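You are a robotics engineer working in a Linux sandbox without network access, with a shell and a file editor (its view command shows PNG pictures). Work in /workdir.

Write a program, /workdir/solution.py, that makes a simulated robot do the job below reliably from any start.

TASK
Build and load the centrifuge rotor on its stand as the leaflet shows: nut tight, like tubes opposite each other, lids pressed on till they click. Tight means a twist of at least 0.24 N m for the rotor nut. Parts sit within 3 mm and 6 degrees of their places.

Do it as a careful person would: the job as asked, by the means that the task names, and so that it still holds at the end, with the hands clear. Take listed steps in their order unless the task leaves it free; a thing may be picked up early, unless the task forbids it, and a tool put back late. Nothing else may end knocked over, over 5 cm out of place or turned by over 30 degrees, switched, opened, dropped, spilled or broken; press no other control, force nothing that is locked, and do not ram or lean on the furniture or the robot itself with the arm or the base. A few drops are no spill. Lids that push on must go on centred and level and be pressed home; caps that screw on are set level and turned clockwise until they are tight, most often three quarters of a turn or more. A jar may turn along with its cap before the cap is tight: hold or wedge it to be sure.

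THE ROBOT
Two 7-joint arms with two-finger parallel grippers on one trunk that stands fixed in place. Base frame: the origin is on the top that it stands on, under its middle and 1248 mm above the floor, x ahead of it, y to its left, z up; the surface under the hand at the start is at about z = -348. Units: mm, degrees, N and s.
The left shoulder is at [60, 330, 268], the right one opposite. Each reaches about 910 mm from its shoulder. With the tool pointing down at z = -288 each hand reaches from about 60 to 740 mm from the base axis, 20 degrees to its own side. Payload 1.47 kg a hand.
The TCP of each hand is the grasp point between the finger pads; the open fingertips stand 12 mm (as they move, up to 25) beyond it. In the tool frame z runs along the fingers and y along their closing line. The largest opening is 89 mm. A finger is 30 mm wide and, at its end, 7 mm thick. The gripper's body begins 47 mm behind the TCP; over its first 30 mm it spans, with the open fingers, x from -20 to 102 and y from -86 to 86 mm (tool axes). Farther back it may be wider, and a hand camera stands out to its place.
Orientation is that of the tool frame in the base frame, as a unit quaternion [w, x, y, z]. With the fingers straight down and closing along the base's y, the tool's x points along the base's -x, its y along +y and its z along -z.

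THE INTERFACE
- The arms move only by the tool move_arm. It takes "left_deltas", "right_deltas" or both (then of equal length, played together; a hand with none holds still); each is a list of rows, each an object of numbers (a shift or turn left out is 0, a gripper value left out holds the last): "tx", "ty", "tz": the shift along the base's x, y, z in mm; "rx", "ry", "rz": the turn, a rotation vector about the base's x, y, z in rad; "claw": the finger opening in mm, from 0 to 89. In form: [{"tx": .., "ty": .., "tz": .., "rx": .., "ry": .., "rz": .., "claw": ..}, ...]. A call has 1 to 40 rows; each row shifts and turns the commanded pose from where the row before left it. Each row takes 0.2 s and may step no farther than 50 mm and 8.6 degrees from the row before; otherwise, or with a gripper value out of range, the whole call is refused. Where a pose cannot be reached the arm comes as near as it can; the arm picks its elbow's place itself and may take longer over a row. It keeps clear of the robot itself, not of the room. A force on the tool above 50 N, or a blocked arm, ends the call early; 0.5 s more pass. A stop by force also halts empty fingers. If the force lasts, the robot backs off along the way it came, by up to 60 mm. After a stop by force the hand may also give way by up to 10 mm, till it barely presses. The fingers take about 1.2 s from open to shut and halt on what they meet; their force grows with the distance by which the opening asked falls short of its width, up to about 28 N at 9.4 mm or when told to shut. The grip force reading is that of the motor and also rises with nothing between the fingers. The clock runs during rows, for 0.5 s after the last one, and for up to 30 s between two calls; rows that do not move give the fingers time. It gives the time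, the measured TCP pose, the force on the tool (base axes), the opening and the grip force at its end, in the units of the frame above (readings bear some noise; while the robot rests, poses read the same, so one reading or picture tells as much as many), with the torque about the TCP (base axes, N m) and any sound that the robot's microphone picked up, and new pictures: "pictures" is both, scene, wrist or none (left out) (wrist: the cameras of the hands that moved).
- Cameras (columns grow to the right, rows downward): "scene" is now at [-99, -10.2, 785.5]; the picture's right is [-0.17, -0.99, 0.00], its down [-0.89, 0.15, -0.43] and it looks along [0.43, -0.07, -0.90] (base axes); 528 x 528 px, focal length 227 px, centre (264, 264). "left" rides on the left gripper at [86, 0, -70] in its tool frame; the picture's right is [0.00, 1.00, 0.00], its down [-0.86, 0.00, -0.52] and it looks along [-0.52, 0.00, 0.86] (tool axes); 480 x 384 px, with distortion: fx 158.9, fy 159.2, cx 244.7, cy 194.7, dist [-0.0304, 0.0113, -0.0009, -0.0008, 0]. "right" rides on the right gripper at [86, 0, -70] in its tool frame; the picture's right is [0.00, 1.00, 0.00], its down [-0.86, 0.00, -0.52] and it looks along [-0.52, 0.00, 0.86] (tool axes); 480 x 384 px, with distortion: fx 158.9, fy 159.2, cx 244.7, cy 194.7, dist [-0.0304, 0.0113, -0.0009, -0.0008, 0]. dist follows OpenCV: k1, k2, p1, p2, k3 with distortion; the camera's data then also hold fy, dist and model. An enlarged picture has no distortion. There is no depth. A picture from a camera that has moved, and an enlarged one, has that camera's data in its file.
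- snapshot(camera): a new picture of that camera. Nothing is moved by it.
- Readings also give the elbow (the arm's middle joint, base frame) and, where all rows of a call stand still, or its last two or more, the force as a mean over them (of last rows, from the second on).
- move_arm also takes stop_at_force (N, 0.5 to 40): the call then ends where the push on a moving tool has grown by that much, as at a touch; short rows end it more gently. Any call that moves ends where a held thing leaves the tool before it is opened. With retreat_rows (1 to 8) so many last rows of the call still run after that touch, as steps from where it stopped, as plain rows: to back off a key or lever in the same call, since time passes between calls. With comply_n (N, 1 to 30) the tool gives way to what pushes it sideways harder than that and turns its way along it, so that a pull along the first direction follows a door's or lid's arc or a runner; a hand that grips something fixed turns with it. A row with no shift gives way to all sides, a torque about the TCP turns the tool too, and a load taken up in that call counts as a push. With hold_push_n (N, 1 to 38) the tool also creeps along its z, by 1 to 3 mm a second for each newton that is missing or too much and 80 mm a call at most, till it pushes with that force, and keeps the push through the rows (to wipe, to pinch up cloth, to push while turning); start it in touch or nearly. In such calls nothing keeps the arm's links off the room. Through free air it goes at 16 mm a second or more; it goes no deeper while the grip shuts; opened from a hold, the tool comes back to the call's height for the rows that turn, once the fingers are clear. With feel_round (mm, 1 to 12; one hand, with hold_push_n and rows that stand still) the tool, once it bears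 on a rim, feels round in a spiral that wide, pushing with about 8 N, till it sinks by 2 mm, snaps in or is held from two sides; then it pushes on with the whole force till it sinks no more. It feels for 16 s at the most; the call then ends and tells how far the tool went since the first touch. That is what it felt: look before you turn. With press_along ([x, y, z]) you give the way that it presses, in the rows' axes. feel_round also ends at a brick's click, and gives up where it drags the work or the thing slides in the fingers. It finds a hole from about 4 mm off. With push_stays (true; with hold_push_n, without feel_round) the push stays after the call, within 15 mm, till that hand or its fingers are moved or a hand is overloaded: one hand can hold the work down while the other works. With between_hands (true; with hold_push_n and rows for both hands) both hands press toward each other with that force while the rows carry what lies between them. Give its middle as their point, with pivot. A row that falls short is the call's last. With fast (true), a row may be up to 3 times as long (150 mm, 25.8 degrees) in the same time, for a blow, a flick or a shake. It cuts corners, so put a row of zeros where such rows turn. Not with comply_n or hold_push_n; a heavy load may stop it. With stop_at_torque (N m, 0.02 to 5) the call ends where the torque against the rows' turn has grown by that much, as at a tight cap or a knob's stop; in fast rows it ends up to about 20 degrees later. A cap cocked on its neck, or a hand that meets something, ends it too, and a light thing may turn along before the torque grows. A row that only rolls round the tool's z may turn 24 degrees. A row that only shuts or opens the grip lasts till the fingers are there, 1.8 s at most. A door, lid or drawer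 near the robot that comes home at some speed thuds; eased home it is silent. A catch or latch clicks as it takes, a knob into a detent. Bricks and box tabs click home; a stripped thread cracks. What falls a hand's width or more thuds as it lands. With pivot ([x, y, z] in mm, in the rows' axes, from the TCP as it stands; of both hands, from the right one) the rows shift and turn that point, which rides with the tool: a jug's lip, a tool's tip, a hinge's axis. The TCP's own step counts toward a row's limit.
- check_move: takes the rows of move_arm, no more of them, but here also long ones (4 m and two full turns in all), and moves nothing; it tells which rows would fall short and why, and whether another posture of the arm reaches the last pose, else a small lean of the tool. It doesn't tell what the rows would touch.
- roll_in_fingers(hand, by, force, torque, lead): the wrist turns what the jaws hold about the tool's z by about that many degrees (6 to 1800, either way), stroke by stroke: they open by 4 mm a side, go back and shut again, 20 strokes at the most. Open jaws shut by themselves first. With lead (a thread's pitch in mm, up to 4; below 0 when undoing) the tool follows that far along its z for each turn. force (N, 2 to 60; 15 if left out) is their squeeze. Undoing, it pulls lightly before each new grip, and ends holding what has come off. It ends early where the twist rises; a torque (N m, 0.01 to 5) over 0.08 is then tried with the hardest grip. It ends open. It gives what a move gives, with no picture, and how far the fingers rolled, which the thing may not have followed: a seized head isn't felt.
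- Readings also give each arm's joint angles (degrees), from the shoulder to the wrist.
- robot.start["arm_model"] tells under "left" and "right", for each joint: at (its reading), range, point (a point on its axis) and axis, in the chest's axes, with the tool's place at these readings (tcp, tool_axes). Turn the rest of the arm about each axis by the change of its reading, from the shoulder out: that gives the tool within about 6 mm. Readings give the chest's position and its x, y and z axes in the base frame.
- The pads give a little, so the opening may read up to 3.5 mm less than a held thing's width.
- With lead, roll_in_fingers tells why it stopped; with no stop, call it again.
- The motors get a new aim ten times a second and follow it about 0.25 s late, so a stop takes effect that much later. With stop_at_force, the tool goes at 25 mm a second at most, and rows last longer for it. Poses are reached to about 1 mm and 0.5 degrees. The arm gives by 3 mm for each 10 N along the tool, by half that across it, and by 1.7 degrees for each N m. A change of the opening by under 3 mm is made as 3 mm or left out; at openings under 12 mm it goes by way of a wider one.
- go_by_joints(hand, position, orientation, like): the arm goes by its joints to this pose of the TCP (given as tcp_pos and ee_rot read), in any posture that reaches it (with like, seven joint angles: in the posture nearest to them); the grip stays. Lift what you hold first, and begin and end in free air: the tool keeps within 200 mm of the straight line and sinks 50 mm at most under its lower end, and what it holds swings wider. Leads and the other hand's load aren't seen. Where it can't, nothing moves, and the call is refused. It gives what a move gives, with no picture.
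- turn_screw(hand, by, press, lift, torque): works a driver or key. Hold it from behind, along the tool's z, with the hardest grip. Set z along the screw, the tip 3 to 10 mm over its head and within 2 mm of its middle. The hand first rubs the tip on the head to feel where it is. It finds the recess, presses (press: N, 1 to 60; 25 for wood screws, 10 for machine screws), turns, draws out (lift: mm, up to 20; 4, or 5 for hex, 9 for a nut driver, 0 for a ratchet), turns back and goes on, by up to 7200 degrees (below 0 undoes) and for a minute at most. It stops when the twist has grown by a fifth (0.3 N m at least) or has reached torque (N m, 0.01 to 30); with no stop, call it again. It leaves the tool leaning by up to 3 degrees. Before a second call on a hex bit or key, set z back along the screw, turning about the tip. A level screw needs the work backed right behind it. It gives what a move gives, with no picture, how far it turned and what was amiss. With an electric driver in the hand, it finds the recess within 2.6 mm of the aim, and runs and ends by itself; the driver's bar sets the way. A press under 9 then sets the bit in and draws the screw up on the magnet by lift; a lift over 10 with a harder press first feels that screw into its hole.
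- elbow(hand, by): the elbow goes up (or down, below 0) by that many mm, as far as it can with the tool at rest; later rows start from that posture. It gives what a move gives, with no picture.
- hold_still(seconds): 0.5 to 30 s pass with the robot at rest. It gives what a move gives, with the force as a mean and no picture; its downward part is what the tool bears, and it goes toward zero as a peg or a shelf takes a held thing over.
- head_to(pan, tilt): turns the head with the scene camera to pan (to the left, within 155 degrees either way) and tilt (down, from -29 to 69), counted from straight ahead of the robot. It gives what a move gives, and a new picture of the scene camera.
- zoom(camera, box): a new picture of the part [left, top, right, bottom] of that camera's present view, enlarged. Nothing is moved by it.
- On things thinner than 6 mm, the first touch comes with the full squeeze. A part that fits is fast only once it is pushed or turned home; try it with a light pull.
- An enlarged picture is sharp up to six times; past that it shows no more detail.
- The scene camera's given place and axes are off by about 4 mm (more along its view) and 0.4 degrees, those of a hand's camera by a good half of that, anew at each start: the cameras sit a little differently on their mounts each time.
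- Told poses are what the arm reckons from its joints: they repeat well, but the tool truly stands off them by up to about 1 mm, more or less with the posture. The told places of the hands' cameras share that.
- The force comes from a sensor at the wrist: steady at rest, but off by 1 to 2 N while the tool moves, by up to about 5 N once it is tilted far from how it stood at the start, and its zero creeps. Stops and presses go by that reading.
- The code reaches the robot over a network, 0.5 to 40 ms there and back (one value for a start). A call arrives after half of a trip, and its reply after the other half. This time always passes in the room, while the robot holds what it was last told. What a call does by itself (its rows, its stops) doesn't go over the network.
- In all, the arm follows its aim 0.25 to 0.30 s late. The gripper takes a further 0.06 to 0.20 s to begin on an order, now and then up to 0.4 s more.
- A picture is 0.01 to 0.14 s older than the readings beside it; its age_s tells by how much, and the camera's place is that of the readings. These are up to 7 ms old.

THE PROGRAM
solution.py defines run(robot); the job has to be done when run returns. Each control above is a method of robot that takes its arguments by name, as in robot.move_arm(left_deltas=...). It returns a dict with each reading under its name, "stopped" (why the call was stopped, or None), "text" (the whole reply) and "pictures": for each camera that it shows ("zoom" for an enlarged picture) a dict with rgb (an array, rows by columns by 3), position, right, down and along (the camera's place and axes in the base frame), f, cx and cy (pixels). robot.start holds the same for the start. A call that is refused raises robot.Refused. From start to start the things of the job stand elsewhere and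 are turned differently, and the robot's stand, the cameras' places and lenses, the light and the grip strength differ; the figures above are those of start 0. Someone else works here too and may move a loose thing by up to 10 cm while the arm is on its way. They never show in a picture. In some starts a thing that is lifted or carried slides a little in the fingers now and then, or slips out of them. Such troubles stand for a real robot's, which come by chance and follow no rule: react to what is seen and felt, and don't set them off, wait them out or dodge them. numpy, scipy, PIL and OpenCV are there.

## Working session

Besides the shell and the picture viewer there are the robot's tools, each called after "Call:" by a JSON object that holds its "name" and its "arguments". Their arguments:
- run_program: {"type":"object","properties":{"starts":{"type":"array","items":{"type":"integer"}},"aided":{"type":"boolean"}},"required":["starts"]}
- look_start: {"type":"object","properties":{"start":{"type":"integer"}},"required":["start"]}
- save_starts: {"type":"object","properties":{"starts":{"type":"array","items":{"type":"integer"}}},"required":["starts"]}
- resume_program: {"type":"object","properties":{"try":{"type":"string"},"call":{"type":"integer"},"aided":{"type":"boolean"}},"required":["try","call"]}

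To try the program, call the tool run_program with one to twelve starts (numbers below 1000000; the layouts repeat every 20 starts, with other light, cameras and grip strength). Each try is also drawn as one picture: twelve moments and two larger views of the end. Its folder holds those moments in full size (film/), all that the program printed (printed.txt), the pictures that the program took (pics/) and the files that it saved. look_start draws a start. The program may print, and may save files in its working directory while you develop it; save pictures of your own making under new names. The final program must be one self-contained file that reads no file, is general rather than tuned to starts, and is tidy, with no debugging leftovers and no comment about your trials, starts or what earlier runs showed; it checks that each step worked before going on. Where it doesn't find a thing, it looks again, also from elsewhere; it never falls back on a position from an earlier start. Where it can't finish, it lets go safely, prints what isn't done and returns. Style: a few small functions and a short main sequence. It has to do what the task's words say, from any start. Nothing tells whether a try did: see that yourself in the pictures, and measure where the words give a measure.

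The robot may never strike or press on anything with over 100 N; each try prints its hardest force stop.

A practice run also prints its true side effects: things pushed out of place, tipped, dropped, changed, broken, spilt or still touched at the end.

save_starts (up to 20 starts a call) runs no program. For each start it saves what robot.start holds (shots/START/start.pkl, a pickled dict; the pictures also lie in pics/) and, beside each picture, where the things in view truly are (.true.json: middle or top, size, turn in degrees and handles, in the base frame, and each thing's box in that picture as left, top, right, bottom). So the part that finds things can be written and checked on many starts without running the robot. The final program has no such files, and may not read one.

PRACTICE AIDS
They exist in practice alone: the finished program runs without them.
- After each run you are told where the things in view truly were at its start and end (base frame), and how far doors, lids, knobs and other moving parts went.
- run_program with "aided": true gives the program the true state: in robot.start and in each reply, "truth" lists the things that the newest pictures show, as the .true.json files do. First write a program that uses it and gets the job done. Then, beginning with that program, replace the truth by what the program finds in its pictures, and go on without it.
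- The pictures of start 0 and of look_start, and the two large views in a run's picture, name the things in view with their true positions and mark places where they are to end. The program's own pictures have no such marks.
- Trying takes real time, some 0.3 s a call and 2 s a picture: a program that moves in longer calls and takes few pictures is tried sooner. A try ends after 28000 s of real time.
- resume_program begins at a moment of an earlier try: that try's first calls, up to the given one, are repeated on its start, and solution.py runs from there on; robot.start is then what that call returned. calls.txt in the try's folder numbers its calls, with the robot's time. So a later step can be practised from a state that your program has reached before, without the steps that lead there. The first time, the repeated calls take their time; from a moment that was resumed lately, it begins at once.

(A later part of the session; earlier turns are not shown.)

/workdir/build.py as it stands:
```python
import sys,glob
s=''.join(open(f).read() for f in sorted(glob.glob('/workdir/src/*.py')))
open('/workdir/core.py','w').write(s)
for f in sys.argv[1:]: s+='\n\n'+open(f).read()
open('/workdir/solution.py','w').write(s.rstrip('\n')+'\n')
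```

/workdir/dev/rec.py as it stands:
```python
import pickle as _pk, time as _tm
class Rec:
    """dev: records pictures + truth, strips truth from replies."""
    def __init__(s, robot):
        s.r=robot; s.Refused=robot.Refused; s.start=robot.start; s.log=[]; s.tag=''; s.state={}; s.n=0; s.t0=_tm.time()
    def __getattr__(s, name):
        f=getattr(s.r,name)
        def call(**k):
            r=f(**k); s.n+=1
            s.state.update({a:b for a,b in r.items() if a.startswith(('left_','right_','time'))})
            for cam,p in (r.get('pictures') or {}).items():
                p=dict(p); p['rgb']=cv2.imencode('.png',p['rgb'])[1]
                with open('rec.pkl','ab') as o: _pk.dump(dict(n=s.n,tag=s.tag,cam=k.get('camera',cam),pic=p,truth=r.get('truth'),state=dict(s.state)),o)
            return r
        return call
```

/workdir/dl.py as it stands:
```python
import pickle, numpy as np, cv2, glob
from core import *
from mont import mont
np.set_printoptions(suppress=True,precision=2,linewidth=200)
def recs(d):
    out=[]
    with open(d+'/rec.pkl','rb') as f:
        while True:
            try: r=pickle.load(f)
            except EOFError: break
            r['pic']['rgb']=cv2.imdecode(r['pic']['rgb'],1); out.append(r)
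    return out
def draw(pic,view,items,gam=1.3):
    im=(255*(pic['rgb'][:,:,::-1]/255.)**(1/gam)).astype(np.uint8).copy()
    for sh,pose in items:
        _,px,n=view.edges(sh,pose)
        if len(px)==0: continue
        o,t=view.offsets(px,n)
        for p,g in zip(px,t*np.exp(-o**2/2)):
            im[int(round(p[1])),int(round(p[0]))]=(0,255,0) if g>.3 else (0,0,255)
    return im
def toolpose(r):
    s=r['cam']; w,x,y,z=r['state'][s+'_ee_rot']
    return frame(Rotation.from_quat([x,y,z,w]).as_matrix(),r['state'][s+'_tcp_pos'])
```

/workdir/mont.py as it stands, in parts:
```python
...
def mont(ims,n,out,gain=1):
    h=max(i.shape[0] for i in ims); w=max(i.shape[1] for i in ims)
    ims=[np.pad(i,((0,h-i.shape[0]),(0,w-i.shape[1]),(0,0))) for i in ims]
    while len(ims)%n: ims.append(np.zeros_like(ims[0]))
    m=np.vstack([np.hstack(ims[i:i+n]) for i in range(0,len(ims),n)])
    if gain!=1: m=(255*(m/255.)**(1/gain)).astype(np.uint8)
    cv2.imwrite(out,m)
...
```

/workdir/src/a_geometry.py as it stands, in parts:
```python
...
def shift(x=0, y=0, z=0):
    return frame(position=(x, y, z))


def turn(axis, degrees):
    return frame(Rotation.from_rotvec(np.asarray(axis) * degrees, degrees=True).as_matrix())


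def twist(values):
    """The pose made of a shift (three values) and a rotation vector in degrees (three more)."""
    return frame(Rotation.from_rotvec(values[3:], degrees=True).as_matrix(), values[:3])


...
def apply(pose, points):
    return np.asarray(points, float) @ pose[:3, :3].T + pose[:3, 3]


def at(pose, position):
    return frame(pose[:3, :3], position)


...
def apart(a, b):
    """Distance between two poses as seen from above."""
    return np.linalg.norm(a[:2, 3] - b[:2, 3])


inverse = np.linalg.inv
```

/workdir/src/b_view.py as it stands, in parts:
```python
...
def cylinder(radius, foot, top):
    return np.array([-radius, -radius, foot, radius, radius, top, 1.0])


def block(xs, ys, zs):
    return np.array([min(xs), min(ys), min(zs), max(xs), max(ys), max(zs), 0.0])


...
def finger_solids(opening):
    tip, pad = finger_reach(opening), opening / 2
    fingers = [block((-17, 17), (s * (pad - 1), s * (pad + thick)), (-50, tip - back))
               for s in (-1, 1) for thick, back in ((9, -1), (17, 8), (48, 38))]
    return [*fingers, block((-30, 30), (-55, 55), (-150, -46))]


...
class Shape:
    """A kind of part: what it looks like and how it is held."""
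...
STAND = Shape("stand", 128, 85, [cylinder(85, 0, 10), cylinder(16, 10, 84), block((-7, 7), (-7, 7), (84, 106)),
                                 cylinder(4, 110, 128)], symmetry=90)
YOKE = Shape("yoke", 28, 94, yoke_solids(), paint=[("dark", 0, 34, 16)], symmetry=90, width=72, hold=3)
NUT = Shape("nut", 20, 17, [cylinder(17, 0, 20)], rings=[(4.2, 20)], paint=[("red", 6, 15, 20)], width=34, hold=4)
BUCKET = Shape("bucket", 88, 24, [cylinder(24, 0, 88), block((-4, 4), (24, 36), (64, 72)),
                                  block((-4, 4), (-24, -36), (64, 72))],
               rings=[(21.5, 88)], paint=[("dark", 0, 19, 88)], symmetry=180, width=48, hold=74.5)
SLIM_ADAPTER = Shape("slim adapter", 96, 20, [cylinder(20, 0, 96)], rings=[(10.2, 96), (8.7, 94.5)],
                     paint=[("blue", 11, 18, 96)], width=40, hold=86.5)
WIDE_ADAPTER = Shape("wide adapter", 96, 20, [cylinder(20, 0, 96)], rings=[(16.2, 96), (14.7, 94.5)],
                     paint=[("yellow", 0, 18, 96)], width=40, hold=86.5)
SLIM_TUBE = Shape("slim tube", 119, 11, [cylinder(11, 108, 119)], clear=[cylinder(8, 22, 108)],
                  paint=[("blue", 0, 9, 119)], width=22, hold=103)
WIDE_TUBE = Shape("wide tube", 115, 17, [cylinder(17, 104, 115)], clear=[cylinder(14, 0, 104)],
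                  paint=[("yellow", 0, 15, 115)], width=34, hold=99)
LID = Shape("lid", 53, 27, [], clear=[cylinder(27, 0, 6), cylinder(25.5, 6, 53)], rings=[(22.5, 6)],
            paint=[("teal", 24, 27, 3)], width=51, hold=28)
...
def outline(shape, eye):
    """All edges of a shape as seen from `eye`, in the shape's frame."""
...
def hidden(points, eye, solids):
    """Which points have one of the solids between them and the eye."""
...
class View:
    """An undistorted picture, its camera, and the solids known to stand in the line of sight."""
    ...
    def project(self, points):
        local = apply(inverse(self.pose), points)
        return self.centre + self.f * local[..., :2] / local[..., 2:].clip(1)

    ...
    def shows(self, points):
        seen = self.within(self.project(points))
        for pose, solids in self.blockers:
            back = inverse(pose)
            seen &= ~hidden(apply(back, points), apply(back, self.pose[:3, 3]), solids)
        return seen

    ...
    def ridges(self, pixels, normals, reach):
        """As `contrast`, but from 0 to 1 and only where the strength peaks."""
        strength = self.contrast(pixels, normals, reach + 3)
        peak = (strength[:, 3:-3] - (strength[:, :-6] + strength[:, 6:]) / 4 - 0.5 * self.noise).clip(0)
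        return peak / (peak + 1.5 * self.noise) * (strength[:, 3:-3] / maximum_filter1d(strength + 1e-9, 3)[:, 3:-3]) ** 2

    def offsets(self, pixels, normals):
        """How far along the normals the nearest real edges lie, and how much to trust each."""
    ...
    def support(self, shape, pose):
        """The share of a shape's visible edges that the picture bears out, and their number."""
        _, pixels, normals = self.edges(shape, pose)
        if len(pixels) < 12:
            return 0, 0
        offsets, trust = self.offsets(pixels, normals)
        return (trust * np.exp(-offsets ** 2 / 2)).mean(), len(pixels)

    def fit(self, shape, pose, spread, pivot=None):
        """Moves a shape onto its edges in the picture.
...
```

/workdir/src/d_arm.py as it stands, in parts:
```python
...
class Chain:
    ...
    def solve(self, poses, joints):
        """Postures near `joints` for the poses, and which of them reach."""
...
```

```bash
cd /workdir && cat mont.py t_plan.py && python3 build.py dev/rec.py dev/collect.py && python3 -c "
from dl import *
for d in ['runs/011_start1','runs/011_start14']:
    R=recs(d)
    print(d,len(R))
    for i,r in enumerate(R):
        print(i,r['n'],r['tag'],r['cam'],round(r['pic']['f']),len(r['truth'] or []),end=' | ')
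    print()
    print(R[1]['truth'][0])
    print([t['name'] for t in R[0]['truth']])
"; ls shots/0 shots/0/pics
```

```text
import sys,cv2,pickle,numpy as np
def load(f):
    if f.endswith('.pkl'): return pickle.load(open(f,'rb'))['rgb'][:,:,::-1].copy()
    return cv2.imread(f)
def mont(ims,n,out,gain=1):
    h=max(i.shape[0] for i in ims); w=max(i.shape[1] for i in ims)
    ims=[np.pad(i,((0,h-i.shape[0]),(0,w-i.shape[1]),(0,0))) for i in ims]
    while len(ims)%n: ims.append(np.zeros_like(ims[0]))
    m=np.vstack([np.hstack(ims[i:i+n]) for i in range(0,len(ims),n)])
    if gain!=1: m=(255*(m/255.)**(1/gain)).astype(np.uint8)
    cv2.imwrite(out,m)
if __name__=='__main__':
    mont([load(f) for f in sys.argv[3:]],int(sys.argv[1]),'view/m.png',float(sys.argv[2]))
from core import *
import pickle,json,time
np.set_printoptions(suppress=True,precision=1,linewidth=200)
def things(s):
    th={}
    for c in ['scene','left','right']:
        for t in json.load(open(f'shots/{s}/pics/000_{c}.true.json'))['things']: th[(t['name'],tuple(t['centre']))]=t
    return list(th.values())
class Fake:
    Refused=KeyError
    def __init__(s,n): s.start=pickle.load(open(f'shots/{n}/start.pkl','rb'))
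if __name__=='__main__':
  for s in (0,1,14,19):
    rb=Fake(s); th=things(s); T=th[0]['foot_top_z'][0]
    for side in ('left','right'):
        a=Arm(rb,side); print(s,side,a.mount[:3,3],a.mount[:3,2].round(3)*100)
        a.room=Room(T,512,-1,400,[(60,330,75,330),(60,-330,75,330),(0,0,50,900)]) if s==1 else Room(T,187 if s==19 else 137,1,0,[(60,330,75,330),(60,-330,75,330),(0,0,50,900)])
        for t in th:
            c=t['centre']
            if (c[1]>0)!=(side=='left') or (260<c[0]<600 and s!=1) or (s==1 and 150<c[0]<400): continue
            t0=time.time(); P=[at(pointing_down(y),[c[0],c[1],t['foot_top_z'][1]+8]) for y in range(-180,180,15)]
            q,cost=a.postures(P); i,j=np.unravel_index(cost.argmin(),cost.shape)
            print('  ',t['name'],c[:2],'yaw',-180+15*i,'cost %.1f'%cost.min(),'n',np.isfinite(cost.min(1)).sum(),np.degrees(q[i,j]).round(),'gap',a.clearance(q[i,j][None]),'%.2fs'%(time.time()-t0))
runs/011_start1 36
0 1 scene scene 1393 16 | 1 15 cal left 318 16 | 2 20 cal left 790 16 | 3 25 cal left 783 16 | 4 30 cal left 751 16 | 5 36 cal left 861 16 | 6 41 cal left 950 16 | 7 47 cal left 603 16 | 8 52 cal left 738 16 | 9 57 cal left 732 16 | 10 62 survey left 287 16 | 11 69 survey left 287 16 | 12 73 survey left 286 16 | 13 77 survey left 286 16 | 14 81 close left 457 16 | 15 86 close left 408 16 | 16 90 close left 409 16 | 17 94 close left 466 16 | 18 105 cal right 318 16 | 19 111 cal right 786 16 | 20 116 cal right 786 16 | 21 121 cal right 750 16 | 22 127 cal right 859 16 | 23 133 cal right 950 16 | 24 138 cal right 816 16 | 25 143 cal right 735 16 | 26 149 cal right 741 16 | 27 154 survey right 286 16 | 28 160 survey right 287 16 | 29 164 survey right 286 16 | 30 168 survey right 287 16 | 31 173 close right 401 16 | 32 177 close right 385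 16 | 33 184 close right 402 16 | 34 191 close right 372 16 | 35 195 close right 434 16 | 
{'name': 'rotor stand', 'centre': [186.0, -1.0, 64.0], 'size': [170.0, 170.0, 128.0], 'yaw': -83.0, 'tilt': 0, 'foot_top_z': [0.0, 128.0]}
['rotor stand', 'rotor yoke', 'wide bore adapter', 'wide culture tube', 'rotor bucket', 'slim bore adapter', 'slim culture tube', 'rotor bucket', 'wide bore adapter', 'wide culture tube', 'rotor bucket', 'slim bore adapter', 'slim culture tube', 'rotor nut', 'bucket lid', 'bucket lid']
runs/011_start14 37
0 1 scene scene 1282 16 | 1 10 cal left 317 16 | 2 15 cal left 784 16 | 3 20 cal left 785 16 | 4 26 cal left 753 16 | 5 32 cal left 861 16 | 6 38 cal left 950 16 | 7 43 cal left 597 16 | 8 48 cal left 737 16 | 9 53 cal left 732 16 | 10 57 survey left 286 16 | 11 61 survey left 287 16 | 12 65 survey left 286 16 | 13 69 survey left 286 16 | 14 73 close left 387 16 | 15 78 close left 404 16 | 16 82 close left 376 16 | 17 90 close left 404 16 | 18 98 cal right 319 16 | 19 103 cal right 785 16 | 20 109 cal right 786 16 | 21 114 cal right 753 16 | 22 120 cal right 859 16 | 23 126 cal right 950 16 | 24 131 cal right 597 16 | 25 136 cal right 739 16 | 26 142 cal right 735 16 | 27 146 survey right 287 16 | 28 150 survey right 286 16 | 29 154 survey right 287 16 | 30 159 survey right 286 16 | 31 162 close right 457 16 | 32 169 close right 410 16 | 33 175 close right 412 16 | 34 180 close right 409 16 | 35 186 close right 408 16 | 36 191 close right 466 16 | 
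{'name': 'rotor stand', 'centre': [387.0, 43.0, -284.0], 'size': [170.0, 170.0, 128.0], 'yaw': 89.0, 'tilt': 0, 'foot_top_z': [-348.0, -220.0]}
['rotor stand', 'rotor yoke', 'rotor bucket', 'wide bore adapter', 'wide culture tube', 'rotor bucket', 'slim bore adapter', 'slim culture tube', 'rotor bucket', 'wide bore adapter', 'wide culture tube', 'rotor bucket', 'slim bore adapter', 'slim culture tube', 'rotor nut', 'bucket lid']
shots/0:
pics
start.pkl

shots/0/pics:
000_left.json
000_left.png
000_left.true.json
000_right.json
000_right.png
000_right.true.json
000_scene.json
000_scene.png
000_scene.true.json
```

```bash
cd /workdir && cat > t_cal.py <<'EOF'
from dl import *
import sys,time
d=sys.argv[1]; side=sys.argv[2]
R=recs(d); t=R[1]['truth'][0]
P=at(turn(Z,t['yaw']),[*t['centre'][:2],t['foot_top_z'][0]])
ims=[]
for r in R:
    if r['tag']=='cal' and r['cam']==side:
        t0=time.time()
        v=View(r['pic']); v.blockers=[(toolpose(r),finger_solids(89))]
        F=v.fit(STAND,P,[8,8,8,0.01,0.01,3])
        print((F[:3,3]-P[:3,3]),v.support(STAND,P),v.support(STAND,F),v.noise,time.time()-t0)
        ims.append(draw(r['pic'],v,[(STAND,F)]))
mont(ims,3,'view/m.png')
EOF
python3 t_cal.py runs/011_start14 left
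```

```text
[-1.24  0.75  3.11] (np.float64(0.2990521937159951), 296) (np.float64(0.6613401207171011), 299) 0.017425425 0.07284665107727051
[ 0.23 -0.01  4.48] (np.float64(0.25461254051718685), 231) (np.float64(0.42467378010602724), 230) 0.015851343 0.037709951400756836
[ 0.27 -0.73  4.71] (np.float64(0.19745875279716427), 221) (np.float64(0.4249398273301302), 229) 0.016013324 0.03664731979370117
[-1.3  -0.29  3.82] (np.float64(0.1231430603739978), 193) (np.float64(0.4620451454413486), 196) 0.015976317 0.035079002380371094
[-0.45  0.97  3.27] (np.float64(0.23841649067969065), 246) (np.float64(0.6239251462523966), 243) 0.017400831 0.04148364067077637
[-1.21  0.81  3.14] (np.float64(0.19843360201126178), 236) (np.float64(0.5680961484999779), 237) 0.014840014 0.03871488571166992
[-1.14  0.64  3.84] (np.float64(0.1952344858364893), 250) (np.float64(0.5595515833680569), 249) 0.016475141 0.03869915008544922
[-1.99  2.59 -0.62] (np.float64(0.10736291431258847), 216) (np.float64(0.32197360958638693), 218) 0.014984765 0.03885984420776367
[0.82 1.26 3.73] (np.float64(0.16653622571250823), 218) (np.float64(0.45744628314222613), 218) 0.015199031 0.03604888916015625
```

View /workdir/view/m.png

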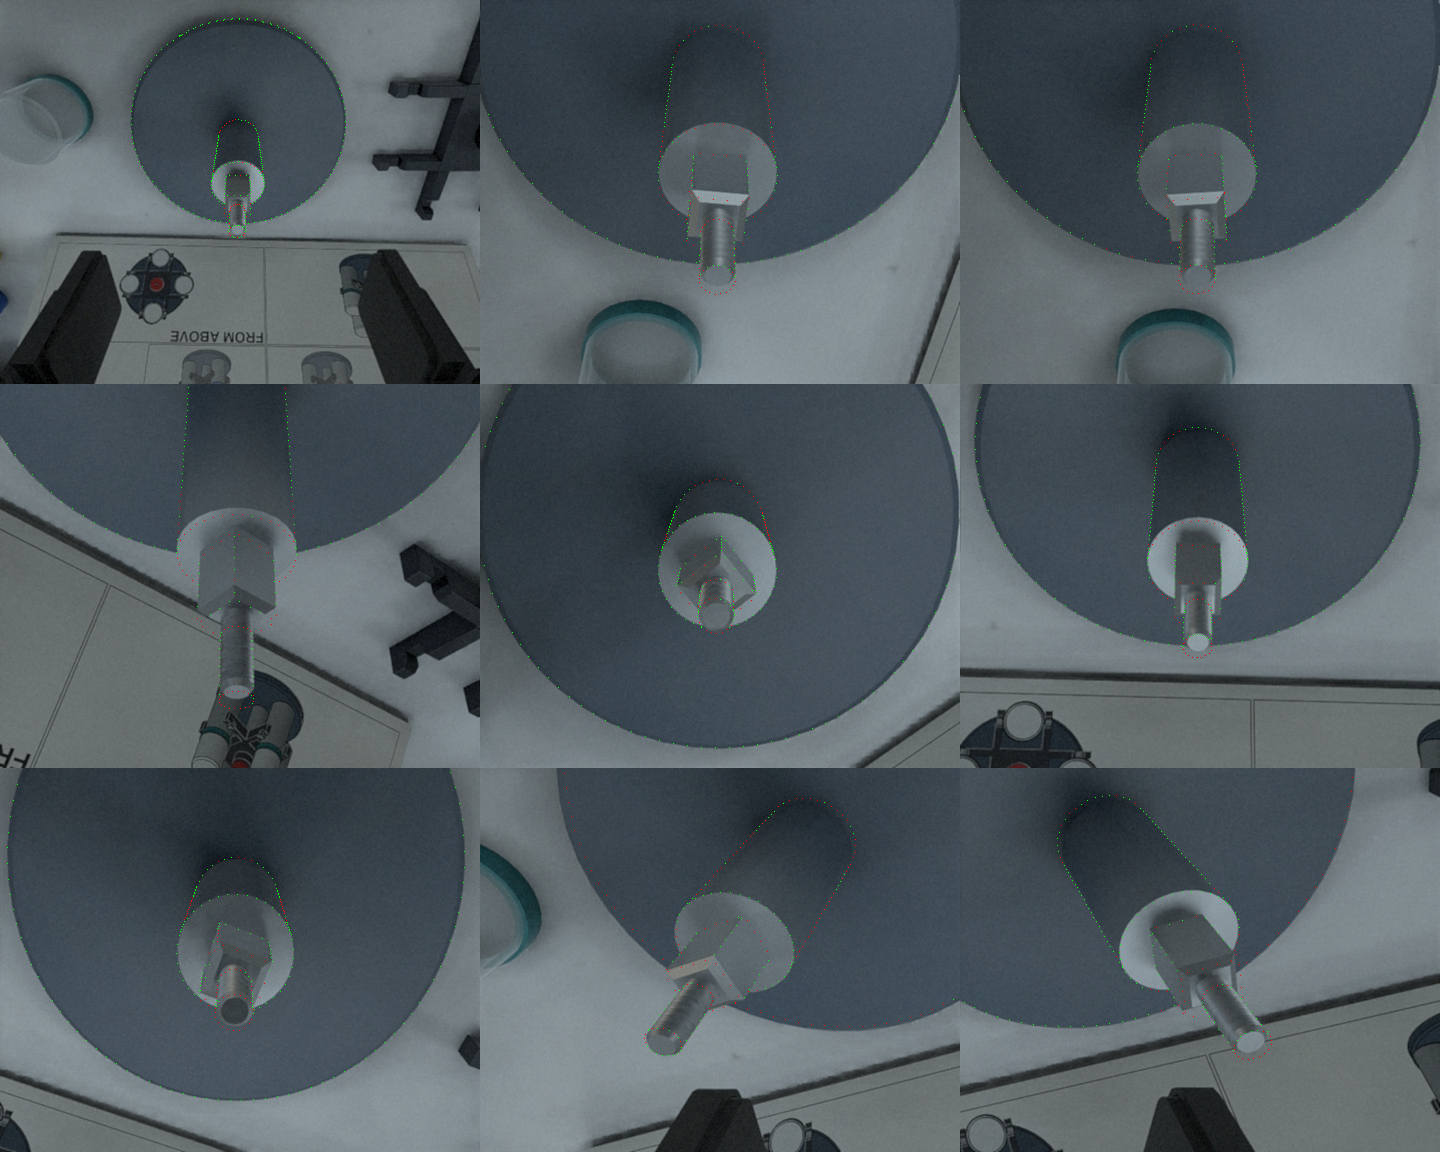

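```bash
cd /workdir && cat > t_cal2.py <<'EOF'
from dl import *
import sys,time
def stand(p):
    r0,h0,r1,h1,rc,hc,sq,hs,rs,hs2,rt,ht=p
    return Shape("stand",128,85,[cylinder(r0,0,h0),cylinder(rc,h1,hc),block((-sq,sq),(-sq,sq),(hc,hs)),cylinder(rs,110,hs2)],rings=[(r1,h1),(rt,ht)],symmetry=90)
p0=np.array([85,8,83,10,16,84,7,106,4,127,3,128.])
def joint(sets,p0,free,iters=12):
    # sets: list of (views, pose)
    n=len(sets); x=np.zeros(10*n+len(p0))
    sig=np.r_[np.tile([3,3,3,.3,.3,.3,5,5,.3,3],n),free]
    for it in range(iters):
        H=np.diag(1/sig**2)*0.3; g=-H@x; res=[]
        for k,(views,P) in enumerate(sets):
            c=x[10*k:10*k+10]
            for v in views:
                def setup(c):
                    v.pose=v.told@twist(c[:6]); return shift(*c[6:9])@P@turn(Z,c[9])
                sh=stand(p0+x[10*n:]); pose=setup(c)
                eye=apply(inverse(pose),v.pose[:3,3]); e=outline(sh,eye)
                keep=~hidden(e[:,:3],eye,sh.solids)&v.shows(apply(pose,e[:,:3]))
                e=e[keep]; px=v.project(apply(pose,e[:,:3])); al=v.project(apply(pose,e[:,:3]+.1*e[:,3:]))-px
                nm=al[:,::-1]*[1,-1]/np.linalg.norm(al,axis=1,keepdims=True)
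                if it<4:
                    rid=v.ridges(px,nm,12); w=rid/(1+(np.arange(-12,13)/6)**2); o=w.argmax(1)-12.; t=rid.max(1); sc=[5,4,3,2][it]
                else: o,t=v.offsets(px,nm); sc=1
                J=np.zeros((len(px),len(x)))
                for j in range(len(p0)):
                    if free[j]<1e-2: continue
                    q=p0+x[10*n:]; q[j]+=1e-4; e2=outline(stand(q),eye)
                    if len(e2)==len(keep): J[:,10*n+j]=((v.project(apply(pose,e2[keep,:3]))-px)*nm).sum(1)/1e-4
                for j in range(10):
                    c2=c.copy(); c2[j]+=1e-3; J[:,10*k+j]=((v.project(apply(setup(c2),e[:,:3]))-px)*nm).sum(1)/1e-3
                setup(c)
                w=t/(1+(o/sc)**2)*0.05; H+=J.T@(J*w[:,None]); g+=J.T@(w*o); res.append(np.sqrt((w*o*o).sum()/w.sum()))
        x+=np.linalg.solve(H,g)
    return x,np.array(res)
if __name__=='__main__':
  sets=[];pics=[]
  for d in ['runs/011_start1','runs/011_start14']:
    R=recs(d); t=R[1]['truth'][0]
    P=at(turn(Z,t['yaw']),[*t['centre'][:2],t['foot_top_z'][0]])
    for side in ('left','right'):
        vs=[]
        for r in R:
            if r['tag']=='cal' and r['cam']==side:
                v=View(r['pic']); v.blockers=[(toolpose(r),finger_solids(89))]; vs.append(v); v.pic=r['pic']
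        sets.append((vs,P))
  free=np.full(12,1.); free[0]=.05
  x,res=joint(sets,p0,free,16)
  print(x[:40].reshape(4,10)); print(p0+x[40:]); print(res)
  k=int(sys.argv[1]); vs,P=sets[k]; c=x[10*k:10*k+10]
  mont([draw(v.pic,v,[(stand(p0+x[40:]),shift(*c[6:9])@P@turn(Z,c[9]))]) for v in vs],3,'view/m.png')
  for k,(vs,P) in enumerate(sets):
    c=x[10*k:10*k+10]; Q=shift(*c[6:9])@P@turn(Z,c[9]); sh=stand(p0+x[40:])
    print(np.array([(v.fit(sh,Q,[3,3,3,.01,.01,2])-Q)[:3,3] for v in vs]).T)
EOF
python3 t_cal2.py 0
```

```text
[[-2.24  1.9   2.52  0.01 -0.05  0.24  0.31 -0.12  0.2  -0.45]
 [-0.77 -0.94 -4.66 -0.08 -0.18  0.17  1.64 -1.22 -0.03 -0.25]
 [ 0.45 -1.96  0.66 -0.16  0.03  0.28 -0.25  0.02  0.34 -0.11]
 [-1.78 -0.19  1.32 -0.   -0.13  0.16 -1.39  0.96  0.1  -0.2 ]]
[ 84.96  12.52  84.85  12.72  15.99  83.93   7.   103.96   3.98 126.65   2.95 128.01]
[0.35 0.71 0.39 0.44 0.35 0.34 0.41 0.42 0.47 0.35 0.58 0.61 0.45 0.44 0.49 0.36 0.34 0.38 0.42 0.49 0.37 0.67 0.38 0.43 0.4  0.52 0.47 0.39 0.45 0.39 0.4  0.56 0.42 0.35 0.44 0.41]
[[-0.13  0.   -0.06  0.2  -0.1  -0.08  0.14 -0.11  0.1 ]
 [-0.07 -0.32  0.06  0.17  0.1   0.04  0.02  0.06  0.12]
 [-0.53 -0.19 -0.14 -0.01 -0.26 -0.09 -0.12  0.11  0.01]]
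[[-0.09  0.05 -0.1   0.   -0.02  0.12  0.13  0.11 -0.06]
 [-0.06  0.64  0.04 -0.    0.06  0.09  0.05  0.   -0.06]
 [-0.25  0.37  0.38  0.11  0.42 -0.21  0.    0.16  0.05]]
[[-0.24 -0.12 -0.01  0.08 -0.   -0.16 -0.07 -0.03  0.17]
 [ 0.04 -0.27 -0.1  -0.19  0.04  0.07 -0.03  0.25  0.04]
 [-0.28  0.3  -0.02  0.18 -0.14 -0.17 -0.21 -0.03 -0.01]]
[[ 0.05 -0.04 -0.    0.18  0.12 -0.06 -0.02  0.05  0.12]
 [ 0.07 -0.15  0.19  0.09  0.15 -0.01 -0.03 -0.21 -0.01]
 [-0.13  0.09  0.13  0.21 -0.03  0.    0.06  0.23  0.09]]
```

View /workdir/view/m.png

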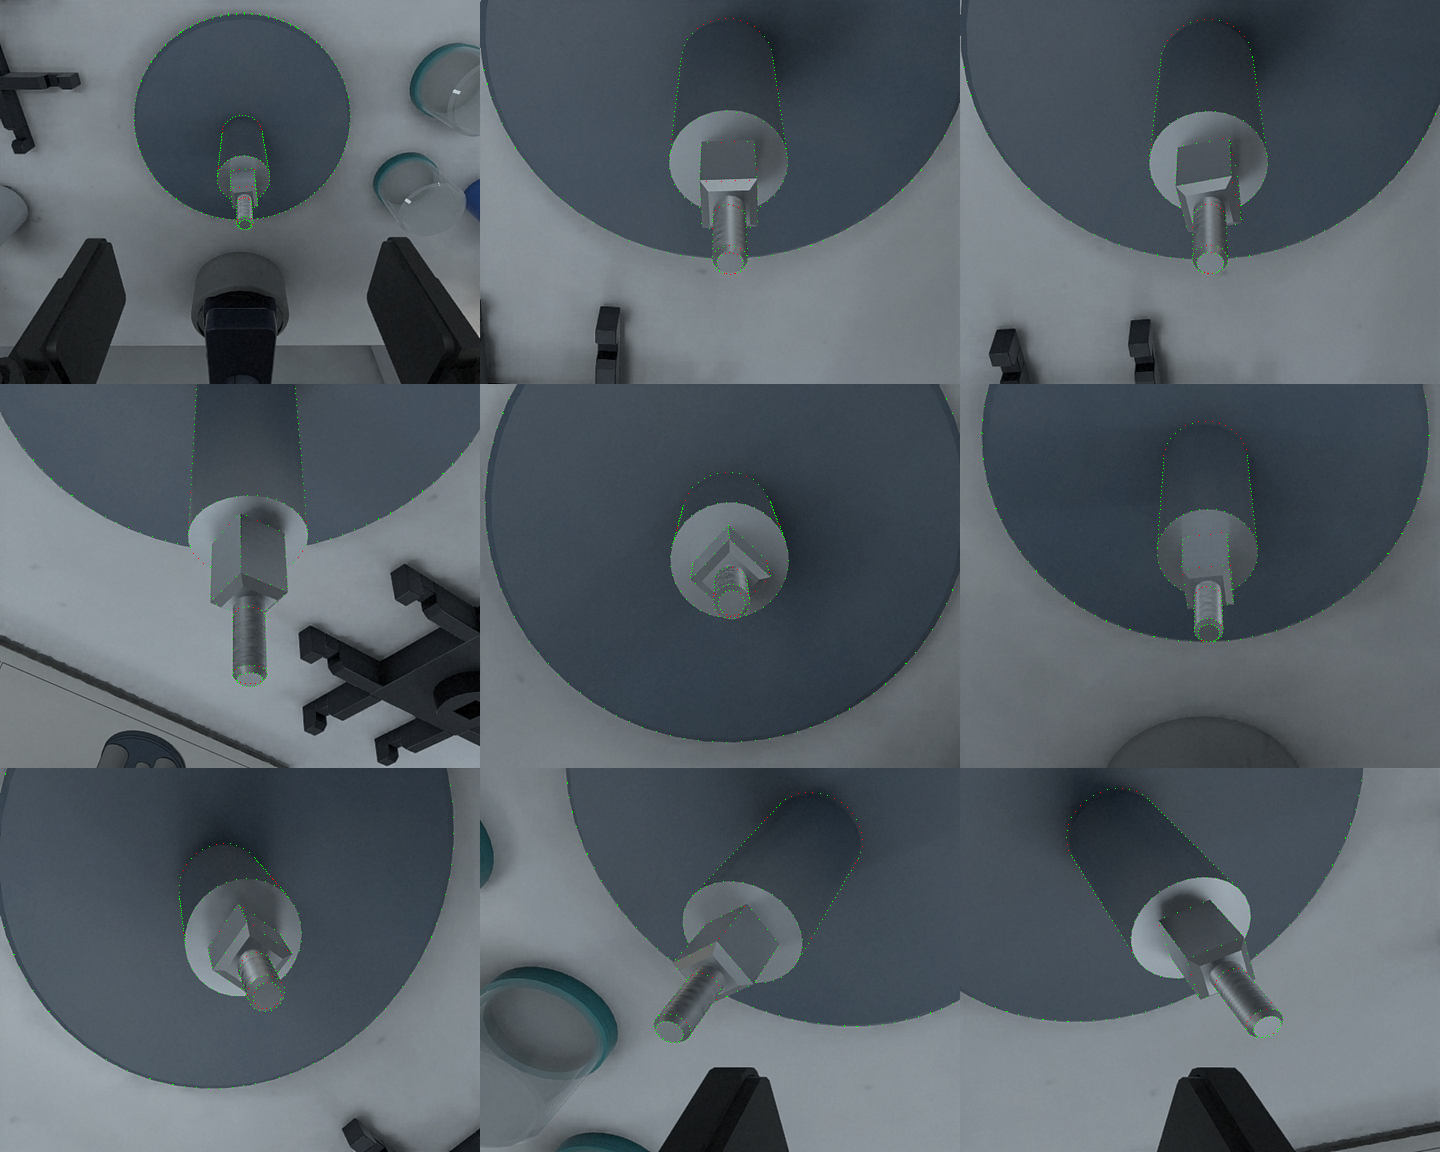

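```bash
cd /workdir
sed -i 's/^p0=np.array(\[85,8,83,10,16,84,7,106,4,127,3,128.\])/p0=np.array([85,12,83,14,16,84,7,104,4,126.8,3,128.])/' t_cal2.py && python3 t_cal2.py 0 | head -6
cat >> dl.py <<'EOF'
SH={'rotor stand':STAND,'rotor yoke':YOKE,'rotor nut':NUT,'rotor bucket':BUCKET,'slim bore adapter':SLIM_ADAPTER,'wide bore adapter':WIDE_ADAPTER,'slim culture tube':SLIM_TUBE,'wide culture tube':WIDE_TUBE,'bucket lid':LID}
def tpose(t): return at(turn(Z,t['yaw']),[*t['centre'][:2],t['foot_top_z'][0]])
def alltruth(R):
    th={}
    for r in R:
        for t in r['truth'] or []: th[(t['name'],tuple(t['centre']))]=t
    return list(th.values())
EOF
cat > t_close.py <<'EOF'
from dl import *
from t_cal2 import *
import sys,time
ims=[]
for d in ['runs/011_start1','runs/011_start14']:
    R=recs(d); th=alltruth(R); P=tpose(th[0]); print(set(t['name'] for t in th))
    for side in ('left','right'):
        vs=[]
        for r in R:
            if r['tag']=='cal' and r['cam']==side:
                v=View(r['pic']); v.blockers=[(toolpose(r),finger_solids(89))]; vs.append(v)
        x,res=joint([(vs,P)],p0,np.full(12,1e-3),14); C=twist(x[:6]); np.save(f'{d}/{side}_cal.npy',x[:10])
        for r in R:
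            if r['tag']=='close' and r['cam']==side:
                v=View(r['pic'],C); T=toolpose(r); v.blockers=[(T,finger_solids(89))]
                t=min(th,key=lambda t:apart(tpose(t),T)); sh=SH[t['name']]; Q=tpose(t)
                F=v.fit(sh,Q,[6,6,1,.01,.01,4 if sh.symmetry else .01])
                print(t['name'],(F-Q)[:3,3],v.support(sh,F))
                im=draw(r['pic'],v,[(sh,F)]); c=v.project(apply(F,[0,0,sh.height/2])).astype(int); h=170 if sh is YOKE else 100
                im=np.pad(im,((200,200),(200,200),(0,0)))[c[1]+200-h:c[1]+200+h,c[0]+200-h:c[0]+200+h]
                ims.append(cv2.resize(im,(300,300),interpolation=cv2.INTER_CUBIC))
mont(ims,5,'view/m.png')
EOF
python3 t_close.py
```

```text
[[-2.23  1.97  2.38  0.01 -0.06  0.25  0.3  -0.12  0.01 -0.44]
 [-0.75 -0.88 -4.83 -0.09 -0.18  0.17  1.66 -1.23 -0.2  -0.25]
 [ 0.44 -1.89  0.51 -0.16  0.03  0.28 -0.24  0.04  0.15 -0.12]
 [-1.79 -0.11  1.17 -0.01 -0.13  0.16 -1.4   0.98 -0.09 -0.19]]
[ 84.95  12.91  84.81  13.15  15.99  84.28   7.   104.28   3.99 126.99   2.95 128.35]
[0.36 0.71 0.39 0.4  0.36 0.34 0.41 0.42 0.47 0.35 0.58 0.61 0.42 0.46 0.47 0.37 0.35 0.39 0.42 0.48 0.39 0.66 0.37 0.43 0.4  0.53 0.47 0.39 0.45 0.38 0.39 0.57 0.42 0.37 0.43 0.4 ]
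{'slim bore adapter', 'rotor nut', 'rotor bucket', 'wide bore adapter', 'slim culture tube', 'rotor yoke', 'bucket lid', 'wide culture tube', 'rotor stand'}
rotor yoke [ 0.53  0.26 -1.01] (np.float64(0.6905341764548706), 824)
rotor bucket [-0.31  0.72 -0.44] (np.float64(0.6228874088301475), 234)
rotor bucket [ 0.54  0.73 -0.4 ] (np.float64(0.6303823683725521), 234)
rotor nut [ 0.11 -0.02 -0.18] (np.float64(0.7503004947098643), 95)
wide bore adapter [ 1.   -1.2  -0.34] (np.float64(0.7081865942307295), 177)
wide culture tube [ 1.3  -1.08 -0.92] (np.float64(0.6257896389685957), 162)
slim bore adapter [ 1.81 -1.55 -1.02] (np.float64(0.6892951647376224), 163)
slim culture tube [ 1.96 -0.42  0.06] (np.float64(0.39101100610156747), 117)
bucket lid [ 1.66 -1.35 -0.52] (np.float64(0.3168075440875618), 354)
{'slim bore adapter', 'rotor nut', 'wide bore adapter', 'rotor bucket', 'slim culture tube', 'rotor yoke', 'bucket lid', 'wide culture tube', 'rotor stand'}
wide culture tube [-0.49 -0.61 -0.82] (np.float64(0.5972058021546035), 161)
slim bore adapter [-0.01 -0.36 -0.39] (np.float64(0.772483992600893), 163)
slim culture tube [-0.63 -0.4  -0.11] (np.float64(0.33847311464495006), 117)
wide bore adapter [-0.66 -0.07 -0.29] (np.float64(0.6390942567153018), 177)
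rotor yoke [-0.91  0.55 -1.03] (np.float64(0.6175882820067813), 761)
rotor bucket [-1.55  1.41 -0.2 ] (np.float64(0.38931119169161515), 238)
rotor bucket [-2.26  0.55 -0.46] (np.float64(0.6024526868828557), 223)
rotor bucket [-1.47  0.75  0.02] (np.float64(0.5535349011305284), 225)
rotor bucket [-2.12  0.26 -0.28] (np.float64(0.5279123122314725), 238)
rotor nut [-1.04  0.43 -0.25] (np.float64(0.693964022380957), 94)
```

View /workdir/view/m.png

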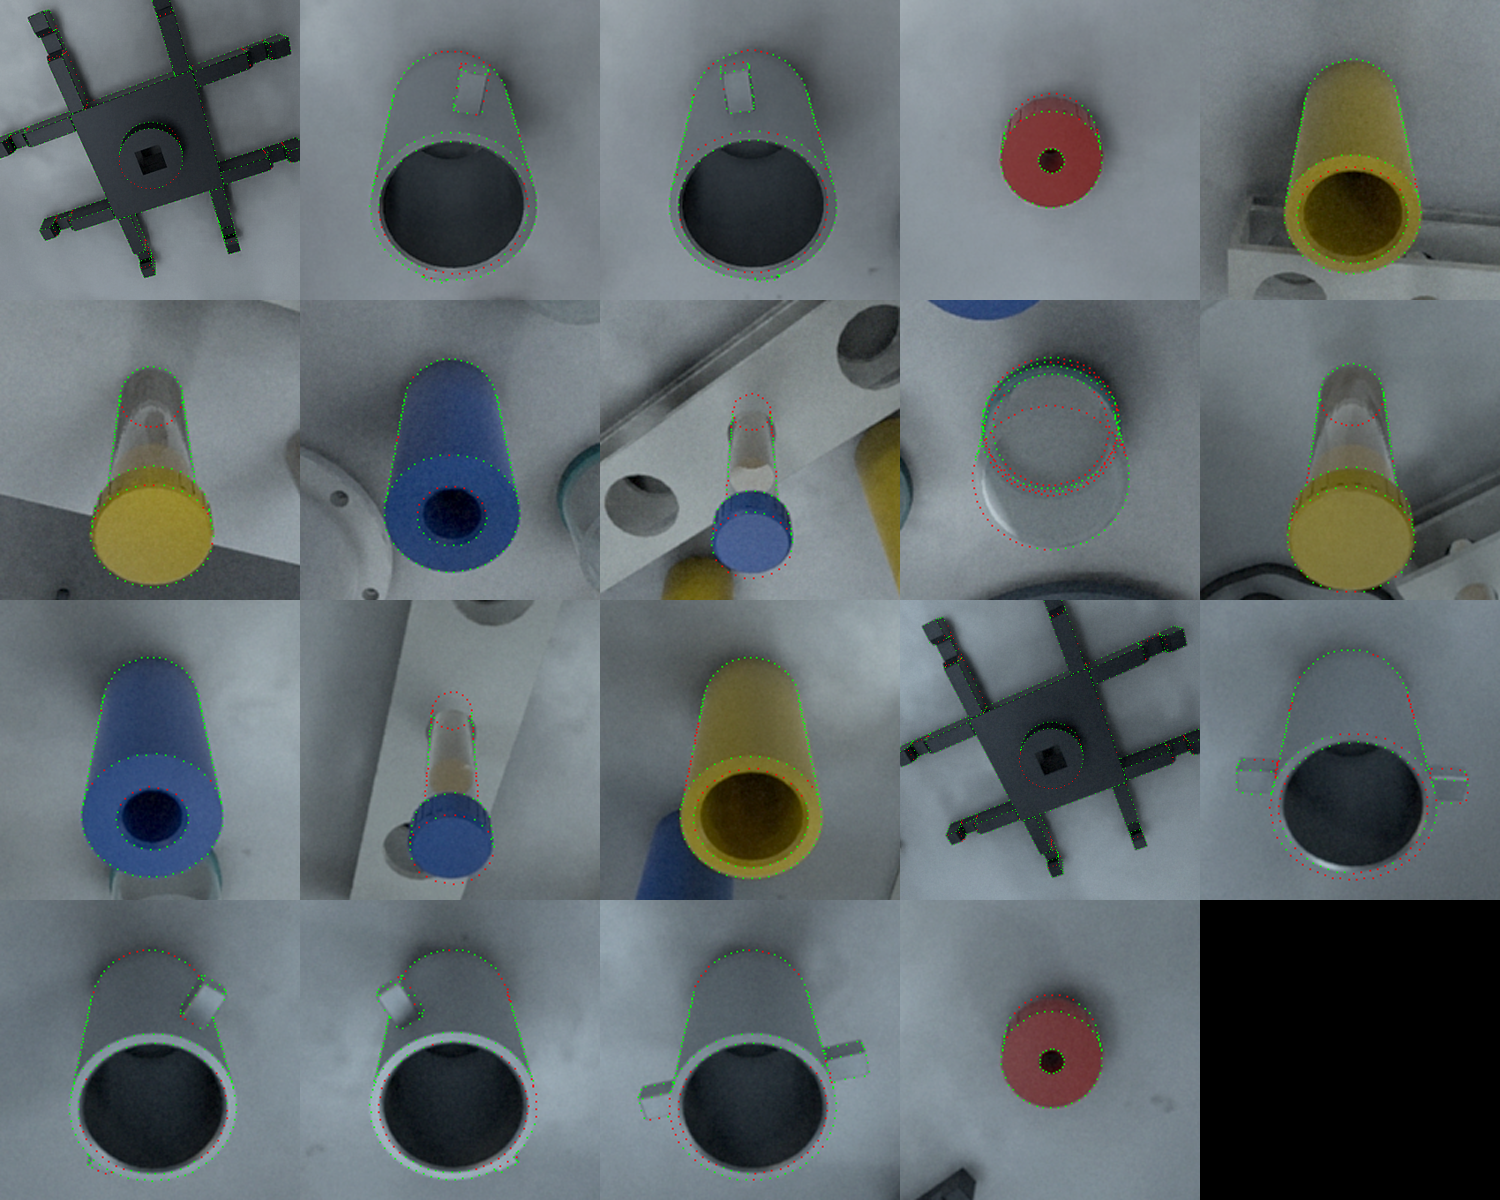

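```bash
cd /workdir && ls runs/005_start0 runs/006_start0 runs/010_start0 | tr '\n' ' ' && cat > t_big.py <<'EOF'
from dl import *
ims=[]
for d,idx in (('runs/011_start1',[17,34,35,15]),('runs/011_start14',[16,36])):
    R=recs(d); th=alltruth(R)
    for i in idx:
        r=R[i]; v=View(r['pic']); T=toolpose(r); t=min(th,key=lambda t:apart(tpose(t),T)); sh=SH[t['name']]
        c=v.project(apply(tpose(t),[0,0,sh.height*.6])).astype(int); h=80
        im=r['pic']['rgb'][c[1]-h:c[1]+h,c[0]-h:c[0]+h,::-1]
        ims.append(cv2.resize(im,(520,520),interpolation=cv2.INTER_CUBIC))
mont(ims,3,'view/m.png',1.5)
EOF
python3 t_big.py
```

```text
runs/005_start0: bucket-40.pkl bucket50.pkl calls.txt film film.png lid-50.pkl lid40.pkl nut-40.pkl nut50.pkl pics printed.txt rack-50.pkl rack40.pkl sl-50.pkl sl40.pkl solution.py stand-40.pkl stand50.pkl ws-50.pkl ws40.pkl wt-50.pkl wt40.pkl yoke-40.pkl yoke50.pkl yokec-40.pkl yokec50.pkl  runs/006_start0: b_side.pkl b_side2.pkl b_top.pkl calls.txt f40.pkl film film.png l_side.pkl l_top.pkl n_top.pkl pics printed.txt s_side.pkl s_top.pkl sl_top.pkl solution.py st_side.pkl w_top.pkl wt_side.pkl y_side.pkl y_top.pkl y_top2.pkl y_top3.pkl  runs/010_start0: a0_hov.pkl a0_post.pkl a0_pre.pkl a1_hov.pkl a1_post.pkl a1_pre.pkl a2_hov.pkl a2_post.pkl a2_pre.pkl a3_hov.pkl a3_post.pkl a3_pre.pkl b3_hov.pkl b3_post.pkl calls.txt film film.png l0_hov.pkl l0_post.pkl l0_pre.pkl pics printed.txt solution.py t0_hov.pkl t0_post.pkl t0_pre.pkl t1_hov.pkl t1_post.pkl t1_pre.pkl t2_hov.pkl t2_post.pkl t2_pre.pkl t3_hov.pkl t3_post.pkl t3_pre.pkl 
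```

View /workdir/view/m.png

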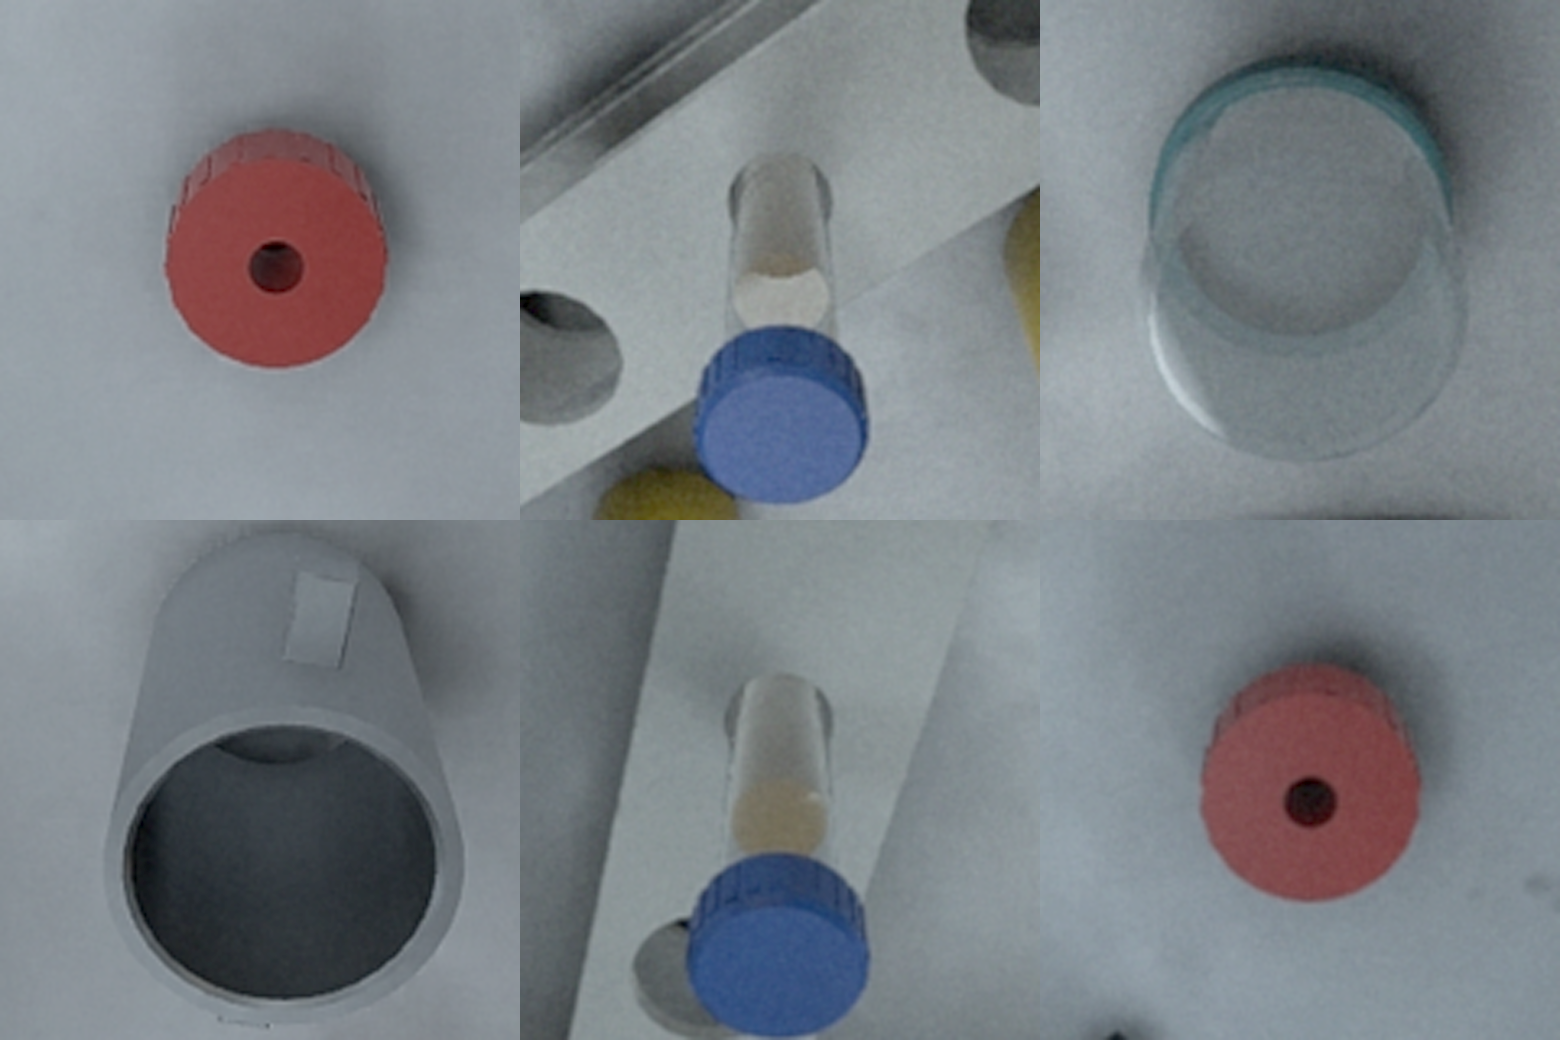

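```bash
cd /workdir && python3 mont.py 3 1.4 runs/006_start0/l_side.pkl runs/006_start0/s_side.pkl runs/006_start0/wt_side.pkl runs/005_start0/nut50.pkl runs/005_start0/rack40.pkl runs/006_start0/b_side.pkl runs/008_start0/nut_hov.pkl runs/010_start0/l0_hov.pkl runs/010_start0/l0_post.pkl
```

```text
(no output)
```

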